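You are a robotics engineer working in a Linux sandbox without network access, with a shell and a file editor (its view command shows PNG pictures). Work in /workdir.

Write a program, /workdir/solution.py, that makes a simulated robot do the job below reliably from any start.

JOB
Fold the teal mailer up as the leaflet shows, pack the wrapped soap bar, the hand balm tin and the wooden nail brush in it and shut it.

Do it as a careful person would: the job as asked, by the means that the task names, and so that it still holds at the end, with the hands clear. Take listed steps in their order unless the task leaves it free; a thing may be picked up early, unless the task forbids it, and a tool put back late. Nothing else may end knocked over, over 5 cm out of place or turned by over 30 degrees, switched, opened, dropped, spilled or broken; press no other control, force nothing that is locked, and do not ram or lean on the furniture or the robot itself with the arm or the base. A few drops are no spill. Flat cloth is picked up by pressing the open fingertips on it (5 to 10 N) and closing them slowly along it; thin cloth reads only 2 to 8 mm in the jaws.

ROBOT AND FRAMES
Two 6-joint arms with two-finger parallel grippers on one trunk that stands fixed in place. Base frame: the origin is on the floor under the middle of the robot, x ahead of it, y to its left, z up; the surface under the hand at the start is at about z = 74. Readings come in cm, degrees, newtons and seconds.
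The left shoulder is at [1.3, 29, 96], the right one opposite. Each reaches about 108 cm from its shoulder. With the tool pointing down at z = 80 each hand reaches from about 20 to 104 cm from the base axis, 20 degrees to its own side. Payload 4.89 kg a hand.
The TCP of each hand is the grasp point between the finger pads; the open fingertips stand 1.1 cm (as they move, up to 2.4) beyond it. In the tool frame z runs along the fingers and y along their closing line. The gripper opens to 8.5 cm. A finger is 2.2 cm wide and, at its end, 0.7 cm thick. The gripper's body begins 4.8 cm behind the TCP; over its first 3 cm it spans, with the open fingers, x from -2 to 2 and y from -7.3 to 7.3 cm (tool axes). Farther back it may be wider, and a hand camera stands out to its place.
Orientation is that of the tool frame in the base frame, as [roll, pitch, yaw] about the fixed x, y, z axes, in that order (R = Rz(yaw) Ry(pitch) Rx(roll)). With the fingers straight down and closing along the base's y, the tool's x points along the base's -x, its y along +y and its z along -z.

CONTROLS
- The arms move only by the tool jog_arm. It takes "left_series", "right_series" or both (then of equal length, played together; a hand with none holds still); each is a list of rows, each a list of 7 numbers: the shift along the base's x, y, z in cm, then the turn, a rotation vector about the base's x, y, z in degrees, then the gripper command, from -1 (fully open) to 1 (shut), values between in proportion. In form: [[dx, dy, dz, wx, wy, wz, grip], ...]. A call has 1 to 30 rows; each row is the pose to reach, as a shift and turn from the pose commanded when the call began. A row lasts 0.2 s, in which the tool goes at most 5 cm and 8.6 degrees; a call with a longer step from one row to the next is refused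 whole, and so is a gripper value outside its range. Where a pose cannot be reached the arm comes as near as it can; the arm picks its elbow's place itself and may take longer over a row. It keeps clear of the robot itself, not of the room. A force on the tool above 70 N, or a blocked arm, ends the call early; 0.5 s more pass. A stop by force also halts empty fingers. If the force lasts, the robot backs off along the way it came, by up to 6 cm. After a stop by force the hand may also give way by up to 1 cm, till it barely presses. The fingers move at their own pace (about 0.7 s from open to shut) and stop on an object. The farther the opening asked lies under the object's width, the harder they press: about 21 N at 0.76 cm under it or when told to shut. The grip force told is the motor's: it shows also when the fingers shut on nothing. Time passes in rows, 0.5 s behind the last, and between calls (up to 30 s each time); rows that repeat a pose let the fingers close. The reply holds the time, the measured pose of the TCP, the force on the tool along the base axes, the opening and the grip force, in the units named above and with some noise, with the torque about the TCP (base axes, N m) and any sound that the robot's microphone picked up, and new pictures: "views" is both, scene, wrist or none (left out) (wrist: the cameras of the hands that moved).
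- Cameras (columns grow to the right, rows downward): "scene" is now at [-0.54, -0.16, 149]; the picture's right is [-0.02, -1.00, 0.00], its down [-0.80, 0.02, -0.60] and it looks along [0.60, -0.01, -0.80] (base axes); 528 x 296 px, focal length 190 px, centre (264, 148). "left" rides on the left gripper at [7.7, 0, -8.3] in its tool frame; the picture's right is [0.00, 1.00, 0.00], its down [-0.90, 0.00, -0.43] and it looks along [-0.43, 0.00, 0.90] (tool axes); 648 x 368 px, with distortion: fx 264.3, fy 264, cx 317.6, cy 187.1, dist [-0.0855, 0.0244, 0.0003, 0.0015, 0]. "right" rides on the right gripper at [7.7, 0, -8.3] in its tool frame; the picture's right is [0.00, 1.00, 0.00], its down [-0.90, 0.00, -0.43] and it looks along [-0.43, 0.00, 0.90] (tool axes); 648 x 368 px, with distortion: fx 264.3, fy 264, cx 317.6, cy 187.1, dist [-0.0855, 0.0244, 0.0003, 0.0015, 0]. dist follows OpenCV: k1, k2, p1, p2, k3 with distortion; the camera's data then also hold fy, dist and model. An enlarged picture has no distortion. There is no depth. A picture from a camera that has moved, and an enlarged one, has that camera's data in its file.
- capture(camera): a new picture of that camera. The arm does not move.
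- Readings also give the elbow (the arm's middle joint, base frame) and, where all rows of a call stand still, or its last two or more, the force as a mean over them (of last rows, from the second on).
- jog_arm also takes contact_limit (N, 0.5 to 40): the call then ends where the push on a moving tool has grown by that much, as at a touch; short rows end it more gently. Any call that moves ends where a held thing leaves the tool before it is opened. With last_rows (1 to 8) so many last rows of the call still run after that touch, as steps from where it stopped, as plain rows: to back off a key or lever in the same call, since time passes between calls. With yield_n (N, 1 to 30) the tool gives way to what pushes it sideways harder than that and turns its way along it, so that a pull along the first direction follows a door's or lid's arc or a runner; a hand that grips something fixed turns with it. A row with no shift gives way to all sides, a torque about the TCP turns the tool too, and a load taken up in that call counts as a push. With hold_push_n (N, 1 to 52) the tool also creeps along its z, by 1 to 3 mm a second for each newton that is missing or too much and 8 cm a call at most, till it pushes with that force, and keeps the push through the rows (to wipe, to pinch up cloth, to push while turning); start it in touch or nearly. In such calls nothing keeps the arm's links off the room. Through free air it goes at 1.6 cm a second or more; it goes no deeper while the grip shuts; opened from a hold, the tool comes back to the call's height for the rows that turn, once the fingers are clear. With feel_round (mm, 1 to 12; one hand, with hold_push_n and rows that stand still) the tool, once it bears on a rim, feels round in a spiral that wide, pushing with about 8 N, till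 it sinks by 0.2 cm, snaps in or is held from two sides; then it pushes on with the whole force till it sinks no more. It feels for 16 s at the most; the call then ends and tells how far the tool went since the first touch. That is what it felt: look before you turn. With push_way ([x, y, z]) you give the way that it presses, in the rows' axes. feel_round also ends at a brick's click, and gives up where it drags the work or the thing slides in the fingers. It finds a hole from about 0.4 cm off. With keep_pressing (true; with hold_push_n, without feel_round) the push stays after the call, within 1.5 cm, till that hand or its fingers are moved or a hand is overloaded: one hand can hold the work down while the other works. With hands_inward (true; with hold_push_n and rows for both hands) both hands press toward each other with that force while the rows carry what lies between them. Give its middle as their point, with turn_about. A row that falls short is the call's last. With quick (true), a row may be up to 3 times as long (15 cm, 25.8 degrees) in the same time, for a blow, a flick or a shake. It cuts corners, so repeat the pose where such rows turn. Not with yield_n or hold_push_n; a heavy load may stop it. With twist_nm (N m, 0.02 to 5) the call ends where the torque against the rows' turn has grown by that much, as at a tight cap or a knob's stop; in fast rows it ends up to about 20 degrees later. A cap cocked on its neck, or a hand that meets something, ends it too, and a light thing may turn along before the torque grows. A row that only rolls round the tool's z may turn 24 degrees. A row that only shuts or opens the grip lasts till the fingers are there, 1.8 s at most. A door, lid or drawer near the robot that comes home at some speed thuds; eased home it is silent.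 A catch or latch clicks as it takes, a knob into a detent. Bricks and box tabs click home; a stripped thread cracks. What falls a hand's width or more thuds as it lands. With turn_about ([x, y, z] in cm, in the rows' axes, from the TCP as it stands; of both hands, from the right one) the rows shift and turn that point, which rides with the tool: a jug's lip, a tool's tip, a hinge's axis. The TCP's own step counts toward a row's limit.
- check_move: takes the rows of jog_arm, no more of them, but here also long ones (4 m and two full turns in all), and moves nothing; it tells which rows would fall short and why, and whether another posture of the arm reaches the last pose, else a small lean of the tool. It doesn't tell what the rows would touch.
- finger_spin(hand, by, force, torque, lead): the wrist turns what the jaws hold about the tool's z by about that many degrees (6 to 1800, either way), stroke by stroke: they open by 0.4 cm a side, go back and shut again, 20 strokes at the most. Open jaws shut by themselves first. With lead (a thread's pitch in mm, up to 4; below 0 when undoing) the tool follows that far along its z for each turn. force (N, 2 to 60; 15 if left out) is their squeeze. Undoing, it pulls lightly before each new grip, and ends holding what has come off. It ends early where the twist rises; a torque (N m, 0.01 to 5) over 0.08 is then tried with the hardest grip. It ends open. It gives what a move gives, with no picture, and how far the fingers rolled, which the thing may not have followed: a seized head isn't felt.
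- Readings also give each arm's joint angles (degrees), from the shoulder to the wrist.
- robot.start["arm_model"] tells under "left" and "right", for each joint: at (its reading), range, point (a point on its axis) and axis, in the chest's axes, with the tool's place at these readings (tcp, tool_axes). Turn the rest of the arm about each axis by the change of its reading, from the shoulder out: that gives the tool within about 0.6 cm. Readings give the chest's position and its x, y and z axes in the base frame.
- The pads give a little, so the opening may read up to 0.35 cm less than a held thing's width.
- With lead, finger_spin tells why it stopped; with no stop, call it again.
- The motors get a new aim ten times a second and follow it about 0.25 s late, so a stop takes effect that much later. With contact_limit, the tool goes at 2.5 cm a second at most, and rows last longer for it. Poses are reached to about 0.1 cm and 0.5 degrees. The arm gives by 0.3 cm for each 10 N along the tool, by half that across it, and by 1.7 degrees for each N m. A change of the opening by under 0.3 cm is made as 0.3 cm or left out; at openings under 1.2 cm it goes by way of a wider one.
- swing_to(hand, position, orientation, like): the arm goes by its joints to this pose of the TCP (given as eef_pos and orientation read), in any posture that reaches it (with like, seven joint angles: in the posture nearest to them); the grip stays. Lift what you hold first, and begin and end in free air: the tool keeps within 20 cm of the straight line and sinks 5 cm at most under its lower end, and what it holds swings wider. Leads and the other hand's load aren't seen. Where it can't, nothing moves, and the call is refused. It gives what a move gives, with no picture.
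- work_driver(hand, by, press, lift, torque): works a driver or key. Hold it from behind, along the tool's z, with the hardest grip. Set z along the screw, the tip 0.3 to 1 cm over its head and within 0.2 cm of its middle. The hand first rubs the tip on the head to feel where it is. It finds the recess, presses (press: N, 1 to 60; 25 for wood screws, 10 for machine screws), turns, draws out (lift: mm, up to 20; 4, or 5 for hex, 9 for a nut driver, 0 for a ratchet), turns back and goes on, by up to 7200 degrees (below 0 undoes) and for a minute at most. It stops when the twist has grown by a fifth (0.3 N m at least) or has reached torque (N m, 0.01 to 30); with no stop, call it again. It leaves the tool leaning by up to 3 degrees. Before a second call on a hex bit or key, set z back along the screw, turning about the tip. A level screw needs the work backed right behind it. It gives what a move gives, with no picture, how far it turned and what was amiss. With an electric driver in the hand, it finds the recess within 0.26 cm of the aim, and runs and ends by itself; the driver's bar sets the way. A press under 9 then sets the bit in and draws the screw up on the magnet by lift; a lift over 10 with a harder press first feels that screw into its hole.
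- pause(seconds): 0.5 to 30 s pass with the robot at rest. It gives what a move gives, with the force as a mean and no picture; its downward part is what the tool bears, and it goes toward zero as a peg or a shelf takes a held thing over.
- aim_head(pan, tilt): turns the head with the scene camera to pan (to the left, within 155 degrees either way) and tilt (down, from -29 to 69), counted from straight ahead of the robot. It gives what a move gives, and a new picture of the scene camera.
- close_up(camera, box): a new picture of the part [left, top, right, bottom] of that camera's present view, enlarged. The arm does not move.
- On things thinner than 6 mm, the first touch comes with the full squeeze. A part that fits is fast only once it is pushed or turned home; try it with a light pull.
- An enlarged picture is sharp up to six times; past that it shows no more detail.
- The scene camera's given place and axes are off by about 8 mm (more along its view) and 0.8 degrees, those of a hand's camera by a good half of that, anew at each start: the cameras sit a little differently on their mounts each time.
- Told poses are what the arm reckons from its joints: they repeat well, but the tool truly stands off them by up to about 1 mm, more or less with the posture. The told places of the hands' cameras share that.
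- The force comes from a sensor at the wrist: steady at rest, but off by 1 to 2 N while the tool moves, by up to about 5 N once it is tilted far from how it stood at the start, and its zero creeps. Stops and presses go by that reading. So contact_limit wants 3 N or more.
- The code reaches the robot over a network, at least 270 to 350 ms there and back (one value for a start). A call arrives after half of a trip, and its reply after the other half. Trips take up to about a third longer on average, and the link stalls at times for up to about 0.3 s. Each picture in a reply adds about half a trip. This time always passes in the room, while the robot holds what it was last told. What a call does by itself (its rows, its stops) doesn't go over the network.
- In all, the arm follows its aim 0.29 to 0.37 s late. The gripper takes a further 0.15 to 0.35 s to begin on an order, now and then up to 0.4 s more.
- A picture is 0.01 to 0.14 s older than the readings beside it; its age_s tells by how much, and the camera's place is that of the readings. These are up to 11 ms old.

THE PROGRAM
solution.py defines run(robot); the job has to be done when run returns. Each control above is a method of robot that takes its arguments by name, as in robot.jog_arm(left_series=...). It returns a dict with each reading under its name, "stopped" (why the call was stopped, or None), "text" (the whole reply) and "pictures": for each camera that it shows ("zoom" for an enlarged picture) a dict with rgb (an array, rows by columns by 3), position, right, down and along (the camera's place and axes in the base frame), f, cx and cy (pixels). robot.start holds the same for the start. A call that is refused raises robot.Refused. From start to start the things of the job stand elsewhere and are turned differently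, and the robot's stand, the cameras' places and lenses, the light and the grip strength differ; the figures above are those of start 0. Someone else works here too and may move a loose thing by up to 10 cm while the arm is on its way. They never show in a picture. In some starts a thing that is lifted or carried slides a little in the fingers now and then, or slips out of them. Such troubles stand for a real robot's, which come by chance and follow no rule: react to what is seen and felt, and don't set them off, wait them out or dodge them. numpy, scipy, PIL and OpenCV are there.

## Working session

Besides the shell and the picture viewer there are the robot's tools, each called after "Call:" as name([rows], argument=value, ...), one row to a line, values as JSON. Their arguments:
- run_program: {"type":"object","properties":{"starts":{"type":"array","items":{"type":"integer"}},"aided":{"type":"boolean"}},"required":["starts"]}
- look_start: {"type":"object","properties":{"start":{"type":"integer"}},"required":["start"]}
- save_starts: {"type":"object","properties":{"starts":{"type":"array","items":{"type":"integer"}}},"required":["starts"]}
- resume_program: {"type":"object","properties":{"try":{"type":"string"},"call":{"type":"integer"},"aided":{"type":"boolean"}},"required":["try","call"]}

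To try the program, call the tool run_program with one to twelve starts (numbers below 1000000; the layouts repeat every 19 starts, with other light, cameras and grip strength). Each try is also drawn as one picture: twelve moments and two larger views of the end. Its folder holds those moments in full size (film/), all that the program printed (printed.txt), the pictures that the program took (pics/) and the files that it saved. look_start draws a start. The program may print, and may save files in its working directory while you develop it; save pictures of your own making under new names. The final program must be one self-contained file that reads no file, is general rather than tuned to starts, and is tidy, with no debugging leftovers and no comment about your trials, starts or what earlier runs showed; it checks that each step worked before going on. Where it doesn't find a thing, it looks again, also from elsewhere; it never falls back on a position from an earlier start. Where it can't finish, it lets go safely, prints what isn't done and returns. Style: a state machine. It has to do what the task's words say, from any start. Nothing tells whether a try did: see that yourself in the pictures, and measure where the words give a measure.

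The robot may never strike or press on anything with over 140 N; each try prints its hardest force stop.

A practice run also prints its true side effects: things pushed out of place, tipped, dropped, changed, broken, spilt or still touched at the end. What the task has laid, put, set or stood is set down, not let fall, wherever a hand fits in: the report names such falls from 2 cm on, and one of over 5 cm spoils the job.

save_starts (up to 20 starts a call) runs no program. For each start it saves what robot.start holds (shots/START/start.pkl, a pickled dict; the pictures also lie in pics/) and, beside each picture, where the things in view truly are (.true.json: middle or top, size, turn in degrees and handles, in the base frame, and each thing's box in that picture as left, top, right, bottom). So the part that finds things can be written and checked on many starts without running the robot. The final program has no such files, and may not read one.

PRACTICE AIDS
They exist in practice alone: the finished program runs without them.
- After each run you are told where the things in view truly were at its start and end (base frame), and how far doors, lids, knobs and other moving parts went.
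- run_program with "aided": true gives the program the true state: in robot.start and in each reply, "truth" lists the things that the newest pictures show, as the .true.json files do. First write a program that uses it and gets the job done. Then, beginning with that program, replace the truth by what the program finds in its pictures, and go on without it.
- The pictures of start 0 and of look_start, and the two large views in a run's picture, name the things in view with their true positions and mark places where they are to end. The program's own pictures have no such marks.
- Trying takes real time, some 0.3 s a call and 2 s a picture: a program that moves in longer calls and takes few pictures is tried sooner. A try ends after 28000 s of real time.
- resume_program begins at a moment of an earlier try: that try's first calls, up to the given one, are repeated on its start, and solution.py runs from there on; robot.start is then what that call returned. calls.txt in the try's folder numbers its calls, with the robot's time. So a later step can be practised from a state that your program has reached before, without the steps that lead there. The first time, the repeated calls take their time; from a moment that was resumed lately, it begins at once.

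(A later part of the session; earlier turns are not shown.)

Call:
resume_program(try="015_start12", call=18, aided=true)

```text
start 12: the program ran to its end; ended at 290 s after 29 calls; force stops 0; side effects: gift box is still touched; picture: runs/017_start12/film.png
truly, at the start (base frame, cm): teal mailer middle [53.2, 3.0, 74.1], turned -87.0 degrees; wrapped soap bar middle [43.5, 34.6, 75.0], turned -22.0 degrees; teal mailer inside top [53.6, 3.0, 74.3], turned -87.0 degrees; hand balm tin middle [64.5, -27.9, 74.9], turned 95.0 degrees; wooden nail brush middle [45.6, -28.2, 75.0], turned -145.0 degrees; teal mailer left inner wall middle [52.1, 24.2, 74.1], turned to 0.0 degrees (shut 90.0, open 0.0); teal mailer left wall top middle [52.2, 20.7, 74.1], turned to 0.0 degrees (shut 90.0, open 0.0); teal mailer left back ear middle [62.2, 17.0, 74.1], turned to 0.0 degrees (shut 90.0, open 0.0); teal mailer left outer wall middle [52.4, 17.1, 74.1], turned to 0.0 degrees (shut 90.0, open 0.0); teal mailer left lid wing middle [72.3, 16.2, 74.1], turned to 0.0 degrees (shut 90.0, open 0.0); teal mailer left front ear middle [42.7, 16.0, 74.1], turned to -0.0 degrees (shut 90.0, open 0.0); teal mailer right inner wall middle [54.3, -18.2, 74.1], turned to 0.0 degrees (shut 90.0, open 0.0); leaflet middle [87.0, -32.5, 87.3], turned -94.0 degrees; teal mailer right wall top middle [54.1, -14.7, 74.1], turned to 0.0 degrees (shut 90.0, open 0.0); teal mailer back wall middle [63.1, 3.5, 74.1], turned to -0.0 degrees (shut 90.0, open 0.0); teal mailer right outer wall middle [53.9, -11.1, 74.1], turned to 0.0 degrees (shut 90.0, open 0.0)
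truly, at the end (base frame, cm): teal mailer middle [53.2, 3.1, 74.1], turned -87.0 degrees; wrapped soap bar middle [43.5, 34.6, 75.0], turned -22.0 degrees; teal mailer inside top [53.6, 3.1, 74.3], turned -87.0 degrees; wooden nail brush middle [45.6, -28.2, 75.0], turned -145.0 degrees; teal mailer right wall top middle [53.9, -8.8, 80.9], turned to 1.1 degrees (shut 90.0, open 0.0); teal mailer left outer wall middle [52.5, 17.1, 74.1], turned to 0.0 degrees (shut 90.0, open 0.0); teal mailer right outer wall middle [53.8, -8.2, 77.4], turned to 81.4 degrees (shut 90.0, open 0.0); teal mailer right inner wall middle [53.9, -9.2, 84.4], turned to 1.1 degrees (shut 90.0, open 0.0); teal mailer left wall top middle [52.3, 20.7, 74.1], turned to -0.0 degrees (shut 90.0, open 0.0); teal mailer left front ear middle [42.8, 16.0, 74.1], turned to 0.0 degrees (shut 90.0, open 0.0); teal mailer left back ear middle [62.3, 17.0, 74.1], turned to 0.0 degrees (shut 90.0, open 0.0); teal mailer right front ear middle [44.2, -10.9, 74.2], turned to -0.0 degrees (shut 90.0, open 0.0); teal mailer right back ear middle [63.7, -9.9, 74.2], turned to -0.0 degrees (shut 90.0, open 0.0); teal mailer left inner wall middle [52.2, 24.2, 74.1], turned to 0.0 degrees (shut 90.0, open 0.0); teal mailer front wall middle [43.4, 2.5, 74.1], turned to 0.0 degrees (shut 90.0, open 0.0); teal mailer back wall middle [63.2, 3.6, 74.1], turned to 0.0 degrees (shut 90.0, open 0.0)
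truly, parts that move: teal mailer left inner wall turns from 90 (shut) to 0 (open) degrees: 0 at the start, 0 to 0 on the way, 0 at the end; teal mailer left wall top turns from 90 (shut) to 0 (open) degrees: 0 at the start, 0 to 0 on the way, -0 at the end; teal mailer left back ear turns from 90 (shut) to 0 (open) degrees: 0 at the start, 0 to 0 on the way, 0 at the end; teal mailer left outer wall turns from 90 (shut) to 0 (open) degrees: 0 at the start, 0 to 0 on the way, 0 at the end; teal mailer left lid wing turns from 90 (shut) to 0 (open) degrees: 0 at the start, 0 to 0 on the way, 0 at the end; teal mailer left front ear turns from 90 (shut) to 0 (open) degrees: -0 at the start, -0 to -0 on the way, 0 at the end; teal mailer right inner wall turns from 90 (shut) to 0 (open) degrees: 0 at the start, 0 to 1.4 on the way, 1.1 at the end; teal mailer right wall top turns from 90 (shut) to 0 (open) degrees: 0 at the start, 0 to 1.3 on the way, 1.1 at the end
3   3.41] [ 2.53 -3.24 -1.4 ] L [-0.01  7.95  0.97] [-2.75 -0.96 20.3 ] 
     {'R outer wall': 130.0, 'R wall top': 1.3, 'R inner wall': 1.3} ([53.2, 3.0, 74.1], -87.0, 0)
    free R [ -0.02 -15.09   3.19] [ 1.45 -0.98 -2.8 ] L [0.   7.95 0.97] [-2.83 -0.55 20.2 ] 
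     {'R wall top': 1.3, 'R outer wall': 70.6, 'R inner wall': 1.3} ([53.2, 3.0, 74.1], -87.0, 0)
    (130, 5) R [ 0.03 -8.3   3.46] [ 2.11 -1.71 -1.8 ] L [0.   7.95 0.97] [-2.67 -1.26 20.4 ] 
     {'R outer wall': 129.9, 'R wall top': 1.2, 'R inner wall': 1.3} ([53.2, 3.0, 74.1], -87.0, 0)
    free R [ -0.06 -15.1    3.23] [ 1.25 -0.97 -3.1 ] L [0.01 7.95 0.97] [-2.74 -0.66 20.2 ] 
     {'R wall top': 1.2, 'R outer wall': 75.5, 'R inner wall': 1.3} ([53.2, 3.0, 74.1], -87.0, 0)
    (130, 20) R [ 0.03 -8.29  3.44] [ 1.57 -2.49 -1.4 ] L [0.01 7.95 0.97] [-2.54 -0.67 19.8 ] 
     {'R outer wall': 129.9, 'R wall top': 1.2, 'R inner wall': 1.2} ([53.2, 3.0, 74.1], -87.0, 0)
    free R [  0.  -15.1   3.2] [ 0.87 -0.55 -2.9 ] L [0.02 7.96 0.97] [-2.25 -0.98 20.2 ] 
     {'R wall top': 1.2, 'R outer wall': 76.0, 'R inner wall': 1.2} ([53.2, 3.0, 74.1], -87.0, 0)
    (130, 60) R [ 0.02 -8.3   3.47] [ 2.29 -2.12 -2.1 ] L [0.02 7.96 0.97] [-2.15 -0.99 19.9 ] 
     {'R outer wall': 129.7, 'R wall top': 1.2, 'R inner wall': 1.2} ([53.2, 3.0, 74.1], -87.0, 0)
    free R [ -0.03 -15.03   3.24] [ 1.37 -0.67 -3.1 ] L [0.04 7.97 0.97] [-1.33 -0.53 19.9 ] 
     {'R wall top': 1.1, 'R outer wall': 76.0, 'R inner wall': 1.2} ([53.2, 3.0, 74.1], -87.0, 0)
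    (137, 0) R [ 0.04 -7.82  3.02] [ 1.81 -3.6  -0.5 ] L [0.04 7.97 0.97] [-1.46 -1.03 19.9 ] 
     {'R outer wall': 137.8, 'R wall top': 1.1, 'R inner wall': 1.2} ([53.2, 3.0, 74.1], -87.0, 0)
    free R [ -0.04 -15.06   3.22] [ 2.34 -1.12 -3.5 ] L [0.04 7.97 0.97] [-1.32 -0.33 20.1 ] 
     {'R wall top': 1.1, 'R outer wall': 78.4, 'R inner wall': 1.2} ([53.2, 3.0, 74.1], -87.0, 0)
    (137, 30) R [ 0.03 -7.82  3.04] [ 1.48 -4.18 -1.5 ] L [0.04 7.97 0.97] [-1.33 -0.53 19.6 ] 
     {'R outer wall': 137.9, 'R wall top': 1.1, 'R inner wall': 1.2} ([53.2, 3.0, 74.1], -87.0, 0)
    free R [ -0.02 -15.06   3.23] [ 1.44 -1.28 -2.6 ] L [0.04 7.98 0.97] [-1.5  -0.02 19.8 ] 
     {'R wall top': 1.1, 'R outer wall': 81.4, 'R inner wall': 1.1} ([53.2, 3.1, 74.1], -87.0, 0)
    [27]  {'R wall top': 1.1, 'R outer wall': 81.4, 'R inner wall': 1.1} ([53.2, 3.1, 74.1], -87.0, 0)
    [29]  {'R wall top': 1.1, 'R outer wall': 81.4, 'R inner wall': 1.1} ([53.2, 3.1, 74.1], -87.0, 0)
```

```bash
cd /workdir; head -12 runs/017*/printed.txt | cut -c1-130
```

```text
    zero R [ -0.04 -15.98   2.16] [ 1.9  -0.85 -2.41] L [-0.01  7.95  0.97] [-3.23 -0.87 20.34] 
     {'R wall top': 1.3, 'R inner wall': 1.4, 'R outer wall': 42.6} ([53.2, 3.0, 74.1], -87.0, 0)
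    (130, 0) R [-0.01 -8.28  3.47] [ 2.73 -3.25 -1.5 ] L [-0.01  7.95  0.97] [-3.04 -0.74 20.7 ] 
     {'R outer wall': 129.7, 'R wall top': 1.3, 'R inner wall': 1.3} ([53.2, 3.0, 74.1], -87.0, 0)
    free R [ -0.03 -15.12   3.2 ] [ 2.17 -0.61 -1.9 ] L [-0.01  7.95  0.97] [-3.04 -0.74 20.1 ] 
     {'R wall top': 1.3, 'R outer wall': 66.3, 'R inner wall': 1.3} ([53.2, 3.0, 74.1], -87.0, 0)
    (130, 0) R [ 0.05 -8.3   3.41] [ 2.53 -3.24 -1.4 ] L [-0.01  7.95  0.97] [-2.75 -0.96 20.3 ] 
     {'R outer wall': 130.0, 'R wall top': 1.3, 'R inner wall': 1.3} ([53.2, 3.0, 74.1], -87.0, 0)
    free R [ -0.02 -15.09   3.19] [ 1.45 -0.98 -2.8 ] L [0.   7.95 0.97] [-2.83 -0.55 20.2 ] 
     {'R wall top': 1.3, 'R outer wall': 70.6, 'R inner wall': 1.3} ([53.2, 3.0, 74.1], -87.0, 0)
    (130, 5) R [ 0.03 -8.3   3.46] [ 2.11 -1.71 -1.8 ] L [0.   7.95 0.97] [-2.67 -1.26 20.4 ] 
     {'R outer wall': 129.9, 'R wall top': 1.2, 'R inner wall': 1.3} ([53.2, 3.0, 74.1], -87.0, 0)
```

```bash
cd /workdir
python3 - <<'E'
import json,numpy as np,cv2
from PIL import Image
c=json.load(open('runs/003_start12/pics/004_zoom.json')); im=np.array(Image.open('runs/003_start12/pics/004_zoom.png').convert('RGB'))
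print(c)
c={k:np.array(v) for k,v in c.items()}
th=np.radians(3.05); res=32
Xs=np.arange(35,-16,-1/res); Ys=np.arange(27,-27,-1/res); X,Y=np.meshgrid(Xs,Ys,indexing='ij')
d=np.stack([53.2+np.cos(th)*X-np.sin(th)*Y,3.0+np.sin(th)*X+np.cos(th)*Y,X*0+74.3],-1)-c['position']
z=d@c['along']; u=c['cx']+c['f']*(d@c['right'])/z; v=c['cy']+c['f']*(d@c['down'])/z
o=cv2.remap(im,(u-.5).astype('f'),(v-.5).astype('f'),cv2.INTER_CUBIC); o=(255*(o/255)**0.6).astype('u1')
for x in range(-14,35,2):
    for y in range(-26,27,2): cv2.circle(o,(int((27-y)*res),int((35-x)*res)),2 if x%10 or y%10 else 4,(255,0,0),-1)
Image.fromarray(o).save('dev/a.png')
E
```

```text
{'position': [-0.7, 0.61, 148.84], 'right': [0.0759, -0.9971, 0.0], 'down': [-0.8068, -0.0614, -0.5876], 'along': [0.5859, 0.0446, -0.8091], 'f': 665.4, 'cx': 261.0, 'cy': 171.7, 'age_s': 0.039}
```

View /workdir/dev/a.png

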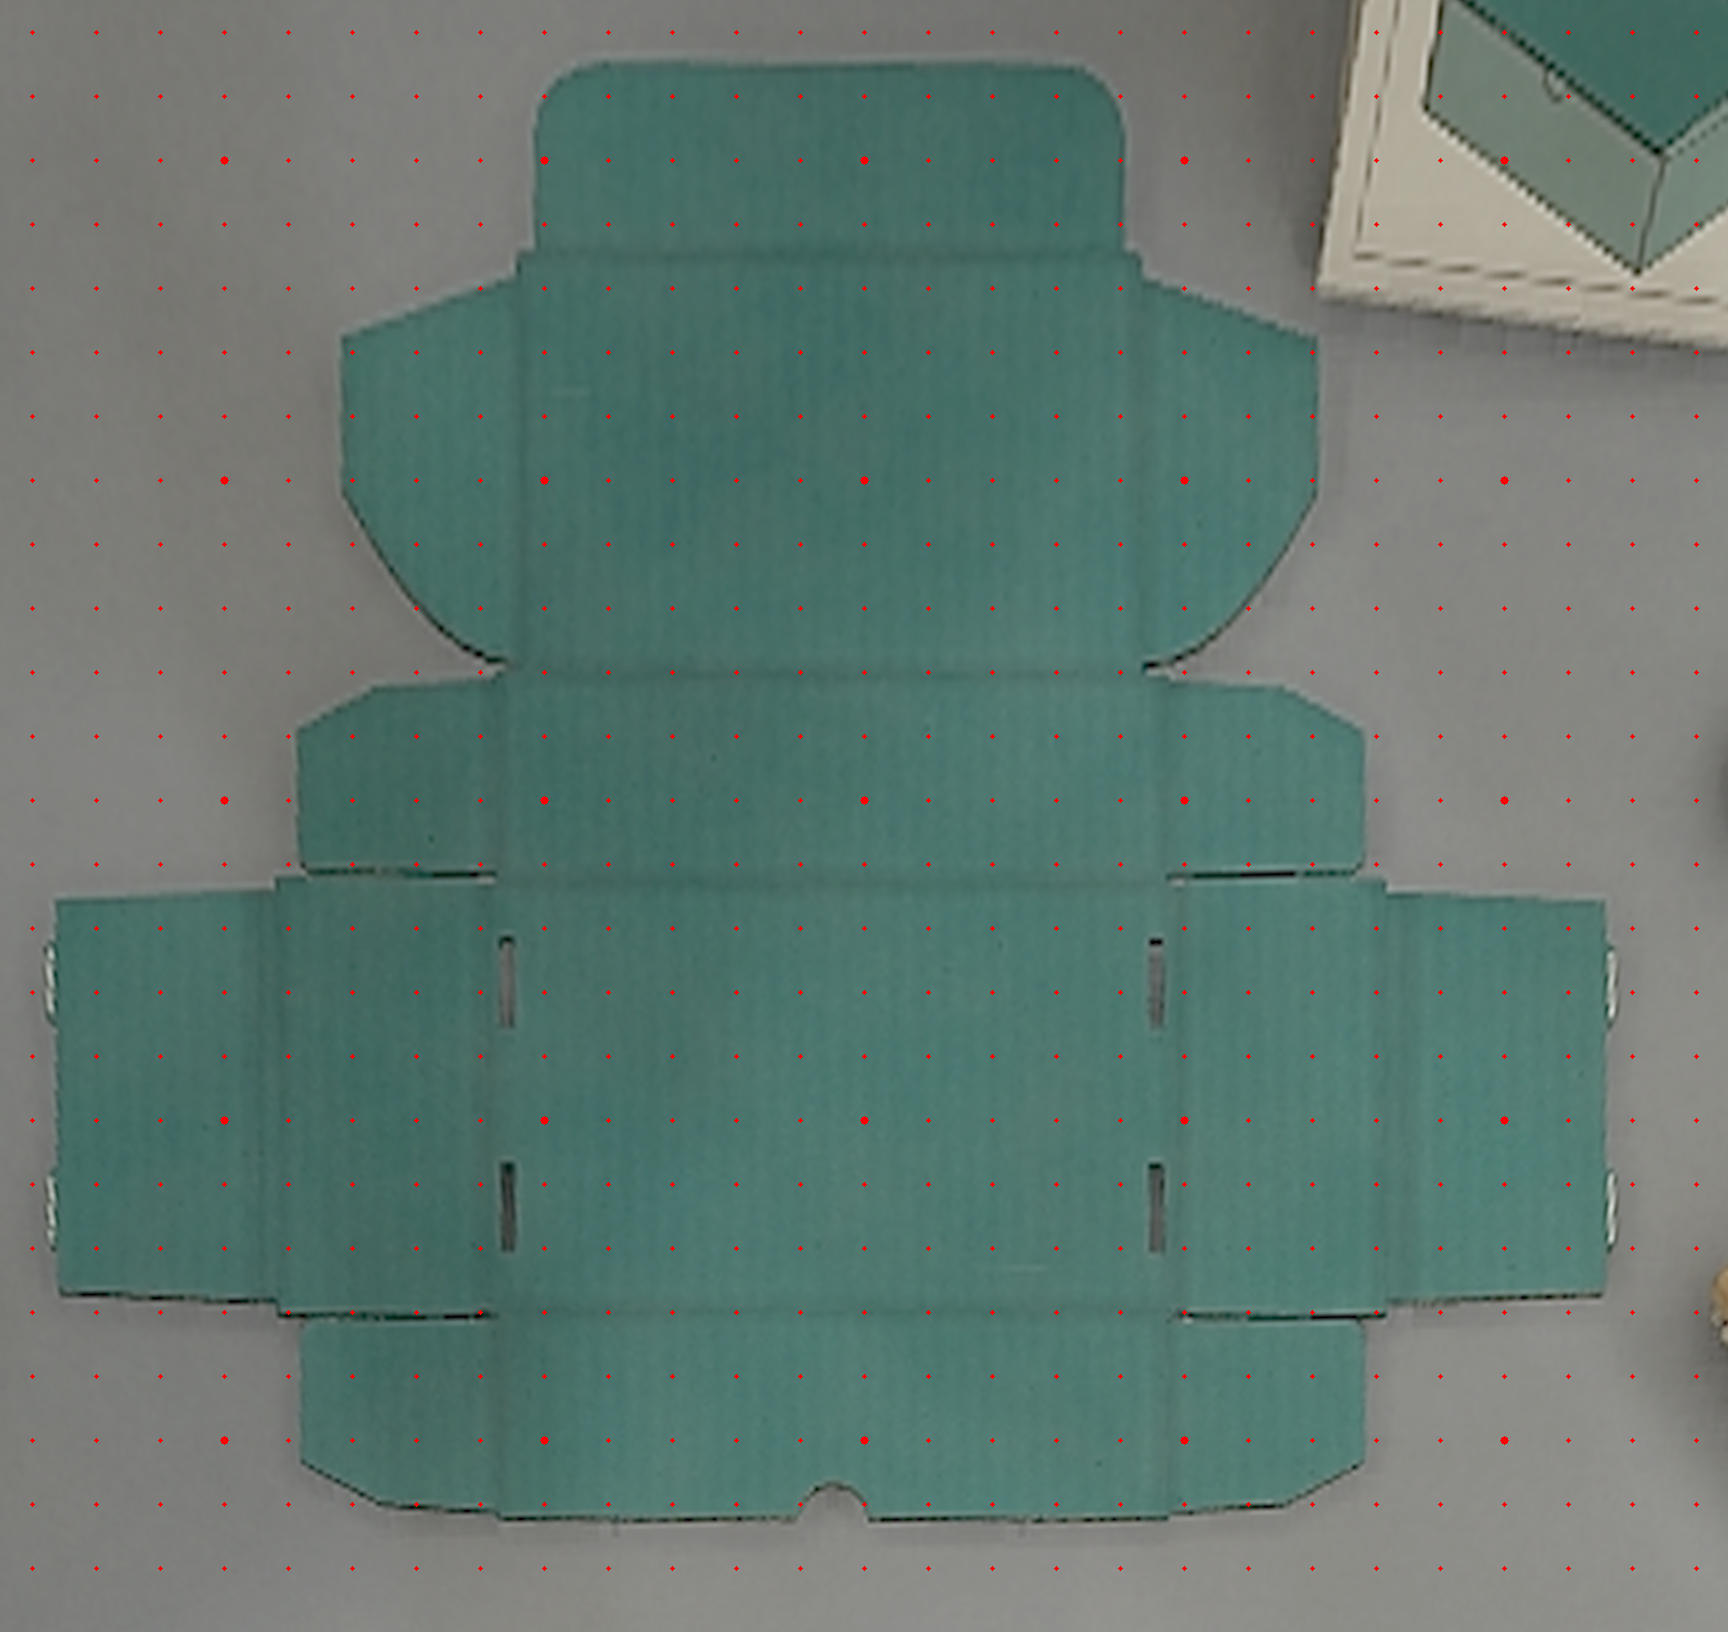

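```bash
cd /workdir; ls; ls dev runs; cat dev/lib0.py; cat dev/e8.py; cat dev/kin.py
```

```text
dev
pics
runs
shots
solution.py
start0
dev:
a.png
b.png
e1.py
e2.py
e3.py
e4.py
e5.py
e6.py
e7.py
e8.py
e9.py
geo.py
kin.py
lib0.py
m.png
mont.py
sheet.png
tab.py
top.py

runs:
002_start1
003_start12
004_start12
005_start12
006_start12
007_start12
008_start12
009_start12
010_start12
011_start13
012_start12
013_start12
014_start12
015_start12
016_start12
017_start12
import numpy as np, json
from scipy.spatial.transform import Rotation as Rot
np.set_printoptions(precision=2,suppress=True,linewidth=200)
def unit(v):
    v=np.array(v,float); return v/np.linalg.norm(v)
def frame(z,x):
    z=unit(z); x=np.array(x,float); x=unit(x-z*(x@z)); return np.c_[x,np.cross(z,x),z]
def tipz(w):
    a=3.7-(8.53-w)/2; return 1.1+np.sqrt(5.75**2-a*a)-4.4
def Rz(d): return Rot.from_euler('z',d,degrees=True).as_matrix()
def Rx(d): return Rot.from_euler('x',d,degrees=True).as_matrix()
def Ry(d): return Rot.from_euler('y',d,degrees=True).as_matrix()
def gcmd(w): return float(np.clip(1-2*w/8.53,-1,1))
class Rig:
    def __init__(s,robot):
        s.robot=robot; s.r=robot.start; s.cmd={}; s.T={}; s.n=0
        for h in('left','right'):
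            s.sync(h); 
        s.w={h:(0 if s.r[h+'_width']<0.3 else s.r[h+'_width']) for h in('left','right')}
        s.take(s.r)
    def meas(s,h): return np.array(s.r[h+'_eef_pos']),Rot.from_euler('xyz',s.r[h+'_orientation'],degrees=True).as_matrix()
    def sync(s,h): s.cmd[h]=s.meas(h)
    def take(s,r):
        s.r=r; s.new={}
        for t in r.get('truth') or []: s.T[t['name']]=t; s.new[t['name']]=t
    def box(s):
        m=s.T['teal mailer']; s.c=np.array([*m['centre'][:2],74.0]); s.B=Rz(m['yaw']+90)
    def W(s,p): return s.c+s.B@np.array(p,float)
    def pose(s,tip,z,x,w=0):
        R=s.B@frame(z,x); return (s.W(tip)-R[:,2]*tipz(w),R,w)
    def tip(s,h):
        p,R=s.meas(h); return s.B.T@(p+R[:,2]*tipz(s.r[h+'_width'])-s.c)
    def f(s,h): return s.B.T@np.array(s.r[h+'_contact_force'])
    def say(s,tag=''):
        print(f"[{s.n}] {tag}",*[f"| {h[0]} tip {s.tip(h)} F {s.f(h)} w {s.r[h+'_width']}" for h in('left','right')],s.r.get('stopped') or '',*[f'{k}:{v}' for k,v in s.r.items() if 'sound' in k or 'heard' in k])
    def angles(s,tag=''):
        m=s.new.get('teal mailer')
        print('   ',tag,{n.replace('teal mailer ','').replace('left','L').replace('right','R'):t['now'] for n,t in s.new.items() if 'now' in t and abs(t['now'])>0.3},m and (m['centre'],m['yaw'],m['tilt']))
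    def call(s,name,**kw):
        s.n+=1; s.take(getattr(s.robot,name)(**kw)); return s.r
    def look(s,tag='',at=(0,0,3),half=30):
        p=s.r.get('pictures',{}).get('scene') or getattr(s,'sc',None)
        if p is None: p=s.call('capture',camera='scene')['pictures']['scene']
        s.sc=p
        d=s.W(at)-p['position']; z=d@p['along']; u=p['cx']+p['f']*(d@p['right'])/z; v=p['cy']+p['f']*(d@p['down'])/z; k=half*p['f']/z
        s.call('close_up',camera='scene',box=[int(u-k),int(v-k*.56),int(u+k),int(v+k*.56)]); s.angles(f'[{s.n}] '+tag)
    def go(s,left=None,right=None,step=4.0,turn=7.5,hold=0,**kw):
        paths={h:([p] if isinstance(p,tuple) else p) for h,p in(('left',left),('right',right)) if p is not None}
        K=max(len(p) for p in paths.values()); rows={h:[] for h in paths}
        last={h:(*s.cmd[h],s.w[h]) for h in paths}
        for k in range(K):
            tg={h:p[min(k,len(p)-1)] for h,p in paths.items()}
            rv={h:Rot.from_matrix(tg[h][1]@last[h][1].T).as_rotvec() for h in paths}
            n=max(1,*[int(np.ceil(max(np.linalg.norm(tg[h][0]-last[h][0])/step,np.degrees(np.linalg.norm(rv[h]))/turn))) for h in paths])
            for h in paths:
                for i in range(1,n+1):
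                    t=i/n; rows[h].append((last[h][0]+(tg[h][0]-last[h][0])*t,Rot.from_rotvec(rv[h]*t).as_matrix()@last[h][1],last[h][2]+(tg[h][2]-last[h][2])*t))
            last=tg
        for h in paths: rows[h]+=[rows[h][-1]]*hold
        N=len(next(iter(rows.values())))
        for a in range(0,N,30):
            arg={}
            for h in paths:
                p0,R0=s.cmd[h]
                arg[h+'_series']=[[*map(float,p-p0),*map(float,Rot.from_matrix(R@R0.T).as_rotvec(degrees=True)),gcmd(w)] for p,R,w in rows[h][a:a+30]]
            s.call('jog_arm',**arg,**kw)
            for h in paths:
                e=rows[h][a:a+30][-1]; s.cmd[h]=e[:2]; s.w[h]=e[2]
                if s.r['stopped'] or 'hold_push_n' in kw: s.sync(h)
                elif np.linalg.norm(s.meas(h)[0]-e[0])>1.9: raise RuntimeError(f'SHORT {h} {s.meas(h)[0]-e[0]} '+s.r['text'][-200:])
            if s.r['stopped']: break
        return s.r
    def here(s,h): return (*s.cmd[h],s.w[h])
    def shift(s,h,d): return (s.cmd[h][0]+s.B@np.array(d,float),s.cmd[h][1],s.w[h])
def rot(axis,d): return Rot.from_rotvec(unit(axis)*np.radians(d)).as_matrix()
Z=np.array([0,0,1.]); D=(0,0,-1); O=8.53
def _mf(s,h): return s.B.T@np.array(s.r.get(h+'_mean force',s.r[h+'_contact_force']))
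def _at(s,c,R,ct,w): return (s.W(c)-s.B@R@np.array(ct),s.B@R,w)
def _pr(s,tag): print('   ',tag,'R',s.tip('right'),s.mf('right'),'L',s.tip('left'),s.mf('left'),s.r.get('stopped') or '',*[l for l in s.r['text'].split('\n') if 'click' in l or 'sound' in l or 'hear' in l]); s.angles()
def _press(s,h,d=0.8):
    s.go(**{h:s.shift(h,(0,0,-2.5))},contact_limit=3,step=0.2); s.go(**{h:s.shift(h,(0,0,-d))},step=0.3,hold=1)
def _up(s,h,d=3):
    s.go(**{h:s.shift(h,(0,0,d))},hold=2); s.sync(h)
Rig.mf=_mf; Rig.at=_at; Rig.pr=_pr; Rig.press=_press; Rig.up=_up
def rot(axis,d): return Rot.from_rotvec(unit(axis)*np.radians(d)).as_matrix()
def run(robot):
    g=Rig(robot); g.box()
    D=(0,0,-1); O=8.53; Z=np.array([0,0,1.])
    def mf(h): return g.B.T@np.array(g.r[h+'_mean force'])
    def at(c,R,ct,w): return (g.W(c)-g.B@R@np.array(ct),g.B@R,w)
    def pr(tag): print('   ',tag,g.tip('right'),mf('right'),'L',g.tip('left'),g.f('left')); g.angles()
    zl=(0,-0.9,-1); xl=(0,-1,0)
    n=np.array([0,1.,0]); w=4.6; e=np.array([-1.,0,0])   # B lies along e from A
    R0=frame(D,n); s=-np.sign(R0[:,1]@e); cA=(1.1,s*(w/2+0.3),tipz(w))
    k=np.sign(np.cross(Z,e)@n)   # +yaw carries B inward if k>0
    def ori(yaw,dip,tilt): return rot(np.cross(n,Z),tilt)@rot(np.cross(Z,e),dip)@rot(Z,k*yaw)@R0
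    E=np.array([0.,-24.4,0])
    g.go(left=g.pose((0,-4,12),zl,xl,O),right=at(E-0.7*n+12*Z,ori(-6,0,0),cA,w))
    g.go(left=g.pose((0,-4,2),zl,xl,O),right=at(E-0.7*n+1*Z,ori(-6,0,0),cA,w),hold=2); pr('zero')
    g.go(left=g.shift('left',(0,0,-2)),contact_limit=3,step=0.15)
    g.go(left=g.shift('left',(0,0,-0.8)),step=0.2,hold=3); g.say('press')
    g.go(right=at(E-0.7*n-0.03*Z,ori(-6,0,0),cA,w),step=0.3,hold=1)
    g.go(right=at(E+0.2*n-0.03*Z,ori(-6,0,0),cA,w),step=0.2,hold=2); pr('in')
    g.go(right=[at(E+d*n+h*Z,ori(-6,0,0),cA,w) for d,h in((0.3,1),(0.5,2),(0.8,3.2))],step=0.4,hold=2,views='both'); pr('up')
    P=E+0.8*n+3.2*Z
    g.go(right=[at(P,ori(-6,17,0),cA,w),at(P,ori(-6,17,45),cA,w)],turn=6,hold=2,views='both'); pr('dip')
    g.go(right=[at(P+0.3*Z,ori(6,17,45),cA,w),at(P+2*n,ori(6,0,45),cA,w)],step=0.5,turn=4,hold=2,views='both'); pr('under')
    H=np.array([0,-10.83,0.08])
    def pt(a,r): 
        a=np.radians(a); return H+r*(-n*np.cos(a)+Z*np.sin(a))
    c=(1.1,0,tipz(w)); R=ori(0,0,45)
    for a in(30,45,60,75):
        g.go(right=[at(pt(b,10.5),R,c,w) for b in range(15,a+1,5)],step=1.5,hold=2,views='scene'); pr(a)
        if a==60: g.look()
        g.go(right=[at(pt(b,10.5),R,c,w) for b in range(a,14,-5)]+[at(pt(10,10.5),R,c,w)],step=1.5,hold=2,views='scene'); pr('free')
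import numpy as np,pickle
from scipy.spatial.transform import Rotation as Rot
def rodr(a,q):
    K=np.array([[0,-a[2],a[1]],[a[2],0,-a[0]],[-a[1],a[0],0]]); return np.eye(3)+np.sin(q)*K+(1-np.cos(q))*K@K
class Arm:
    def __init__(s,m,chest=(0,0,96.)):
        k=[0,1,3,4,5,6]
        s.at=np.array(m['at'])[k]; s.lim=np.array(m['range'])[k]; s.pt=np.array(m['point'])[k]+chest
        s.ax=np.array(m['axis'])[k]; s.ax/=np.linalg.norm(s.ax,axis=1)[:,None]
        s.tcp=np.array(m['tcp'])+chest; s.R0=Rot.from_matrix(np.array(m['tool_axes']).T).as_matrix()
    def fk(s,q):
        R=np.eye(3); t=np.zeros(3); P=[];A=[]
        for i in range(6):
            P.append(R@s.pt[i]+t); A.append(R@s.ax[i])
            r=rodr(s.ax[i],np.radians(q[i]-s.at[i])); t=t+R@(s.pt[i]-r@s.pt[i]); R=R@r
        return R@s.tcp+t,R@s.R0,np.array(P),np.array(A)
    def ik(s,p,R,q):
        q=np.array(q,float)
        for it in range(60):
            p0,R0,P,A=s.fk(q); e=np.r_[p-p0,20*Rot.from_matrix(R@R0.T).as_rotvec()]
            if np.linalg.norm(e)<0.01: return q,True
            J=np.r_[np.cross(A,p0-P).T,20*A.T]
            d=np.degrees(np.linalg.solve(J.T@J+0.3*np.eye(6),J.T@e)); q=q+d*min(1,15/np.abs(d).max())
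        return q,False
def arms(n=13):
    st=pickle.load(open(f'/workdir/shots/{n}/start.pkl','rb'))
    return {h:Arm(st['arm_model'][h]) for h in('left','right')}
```

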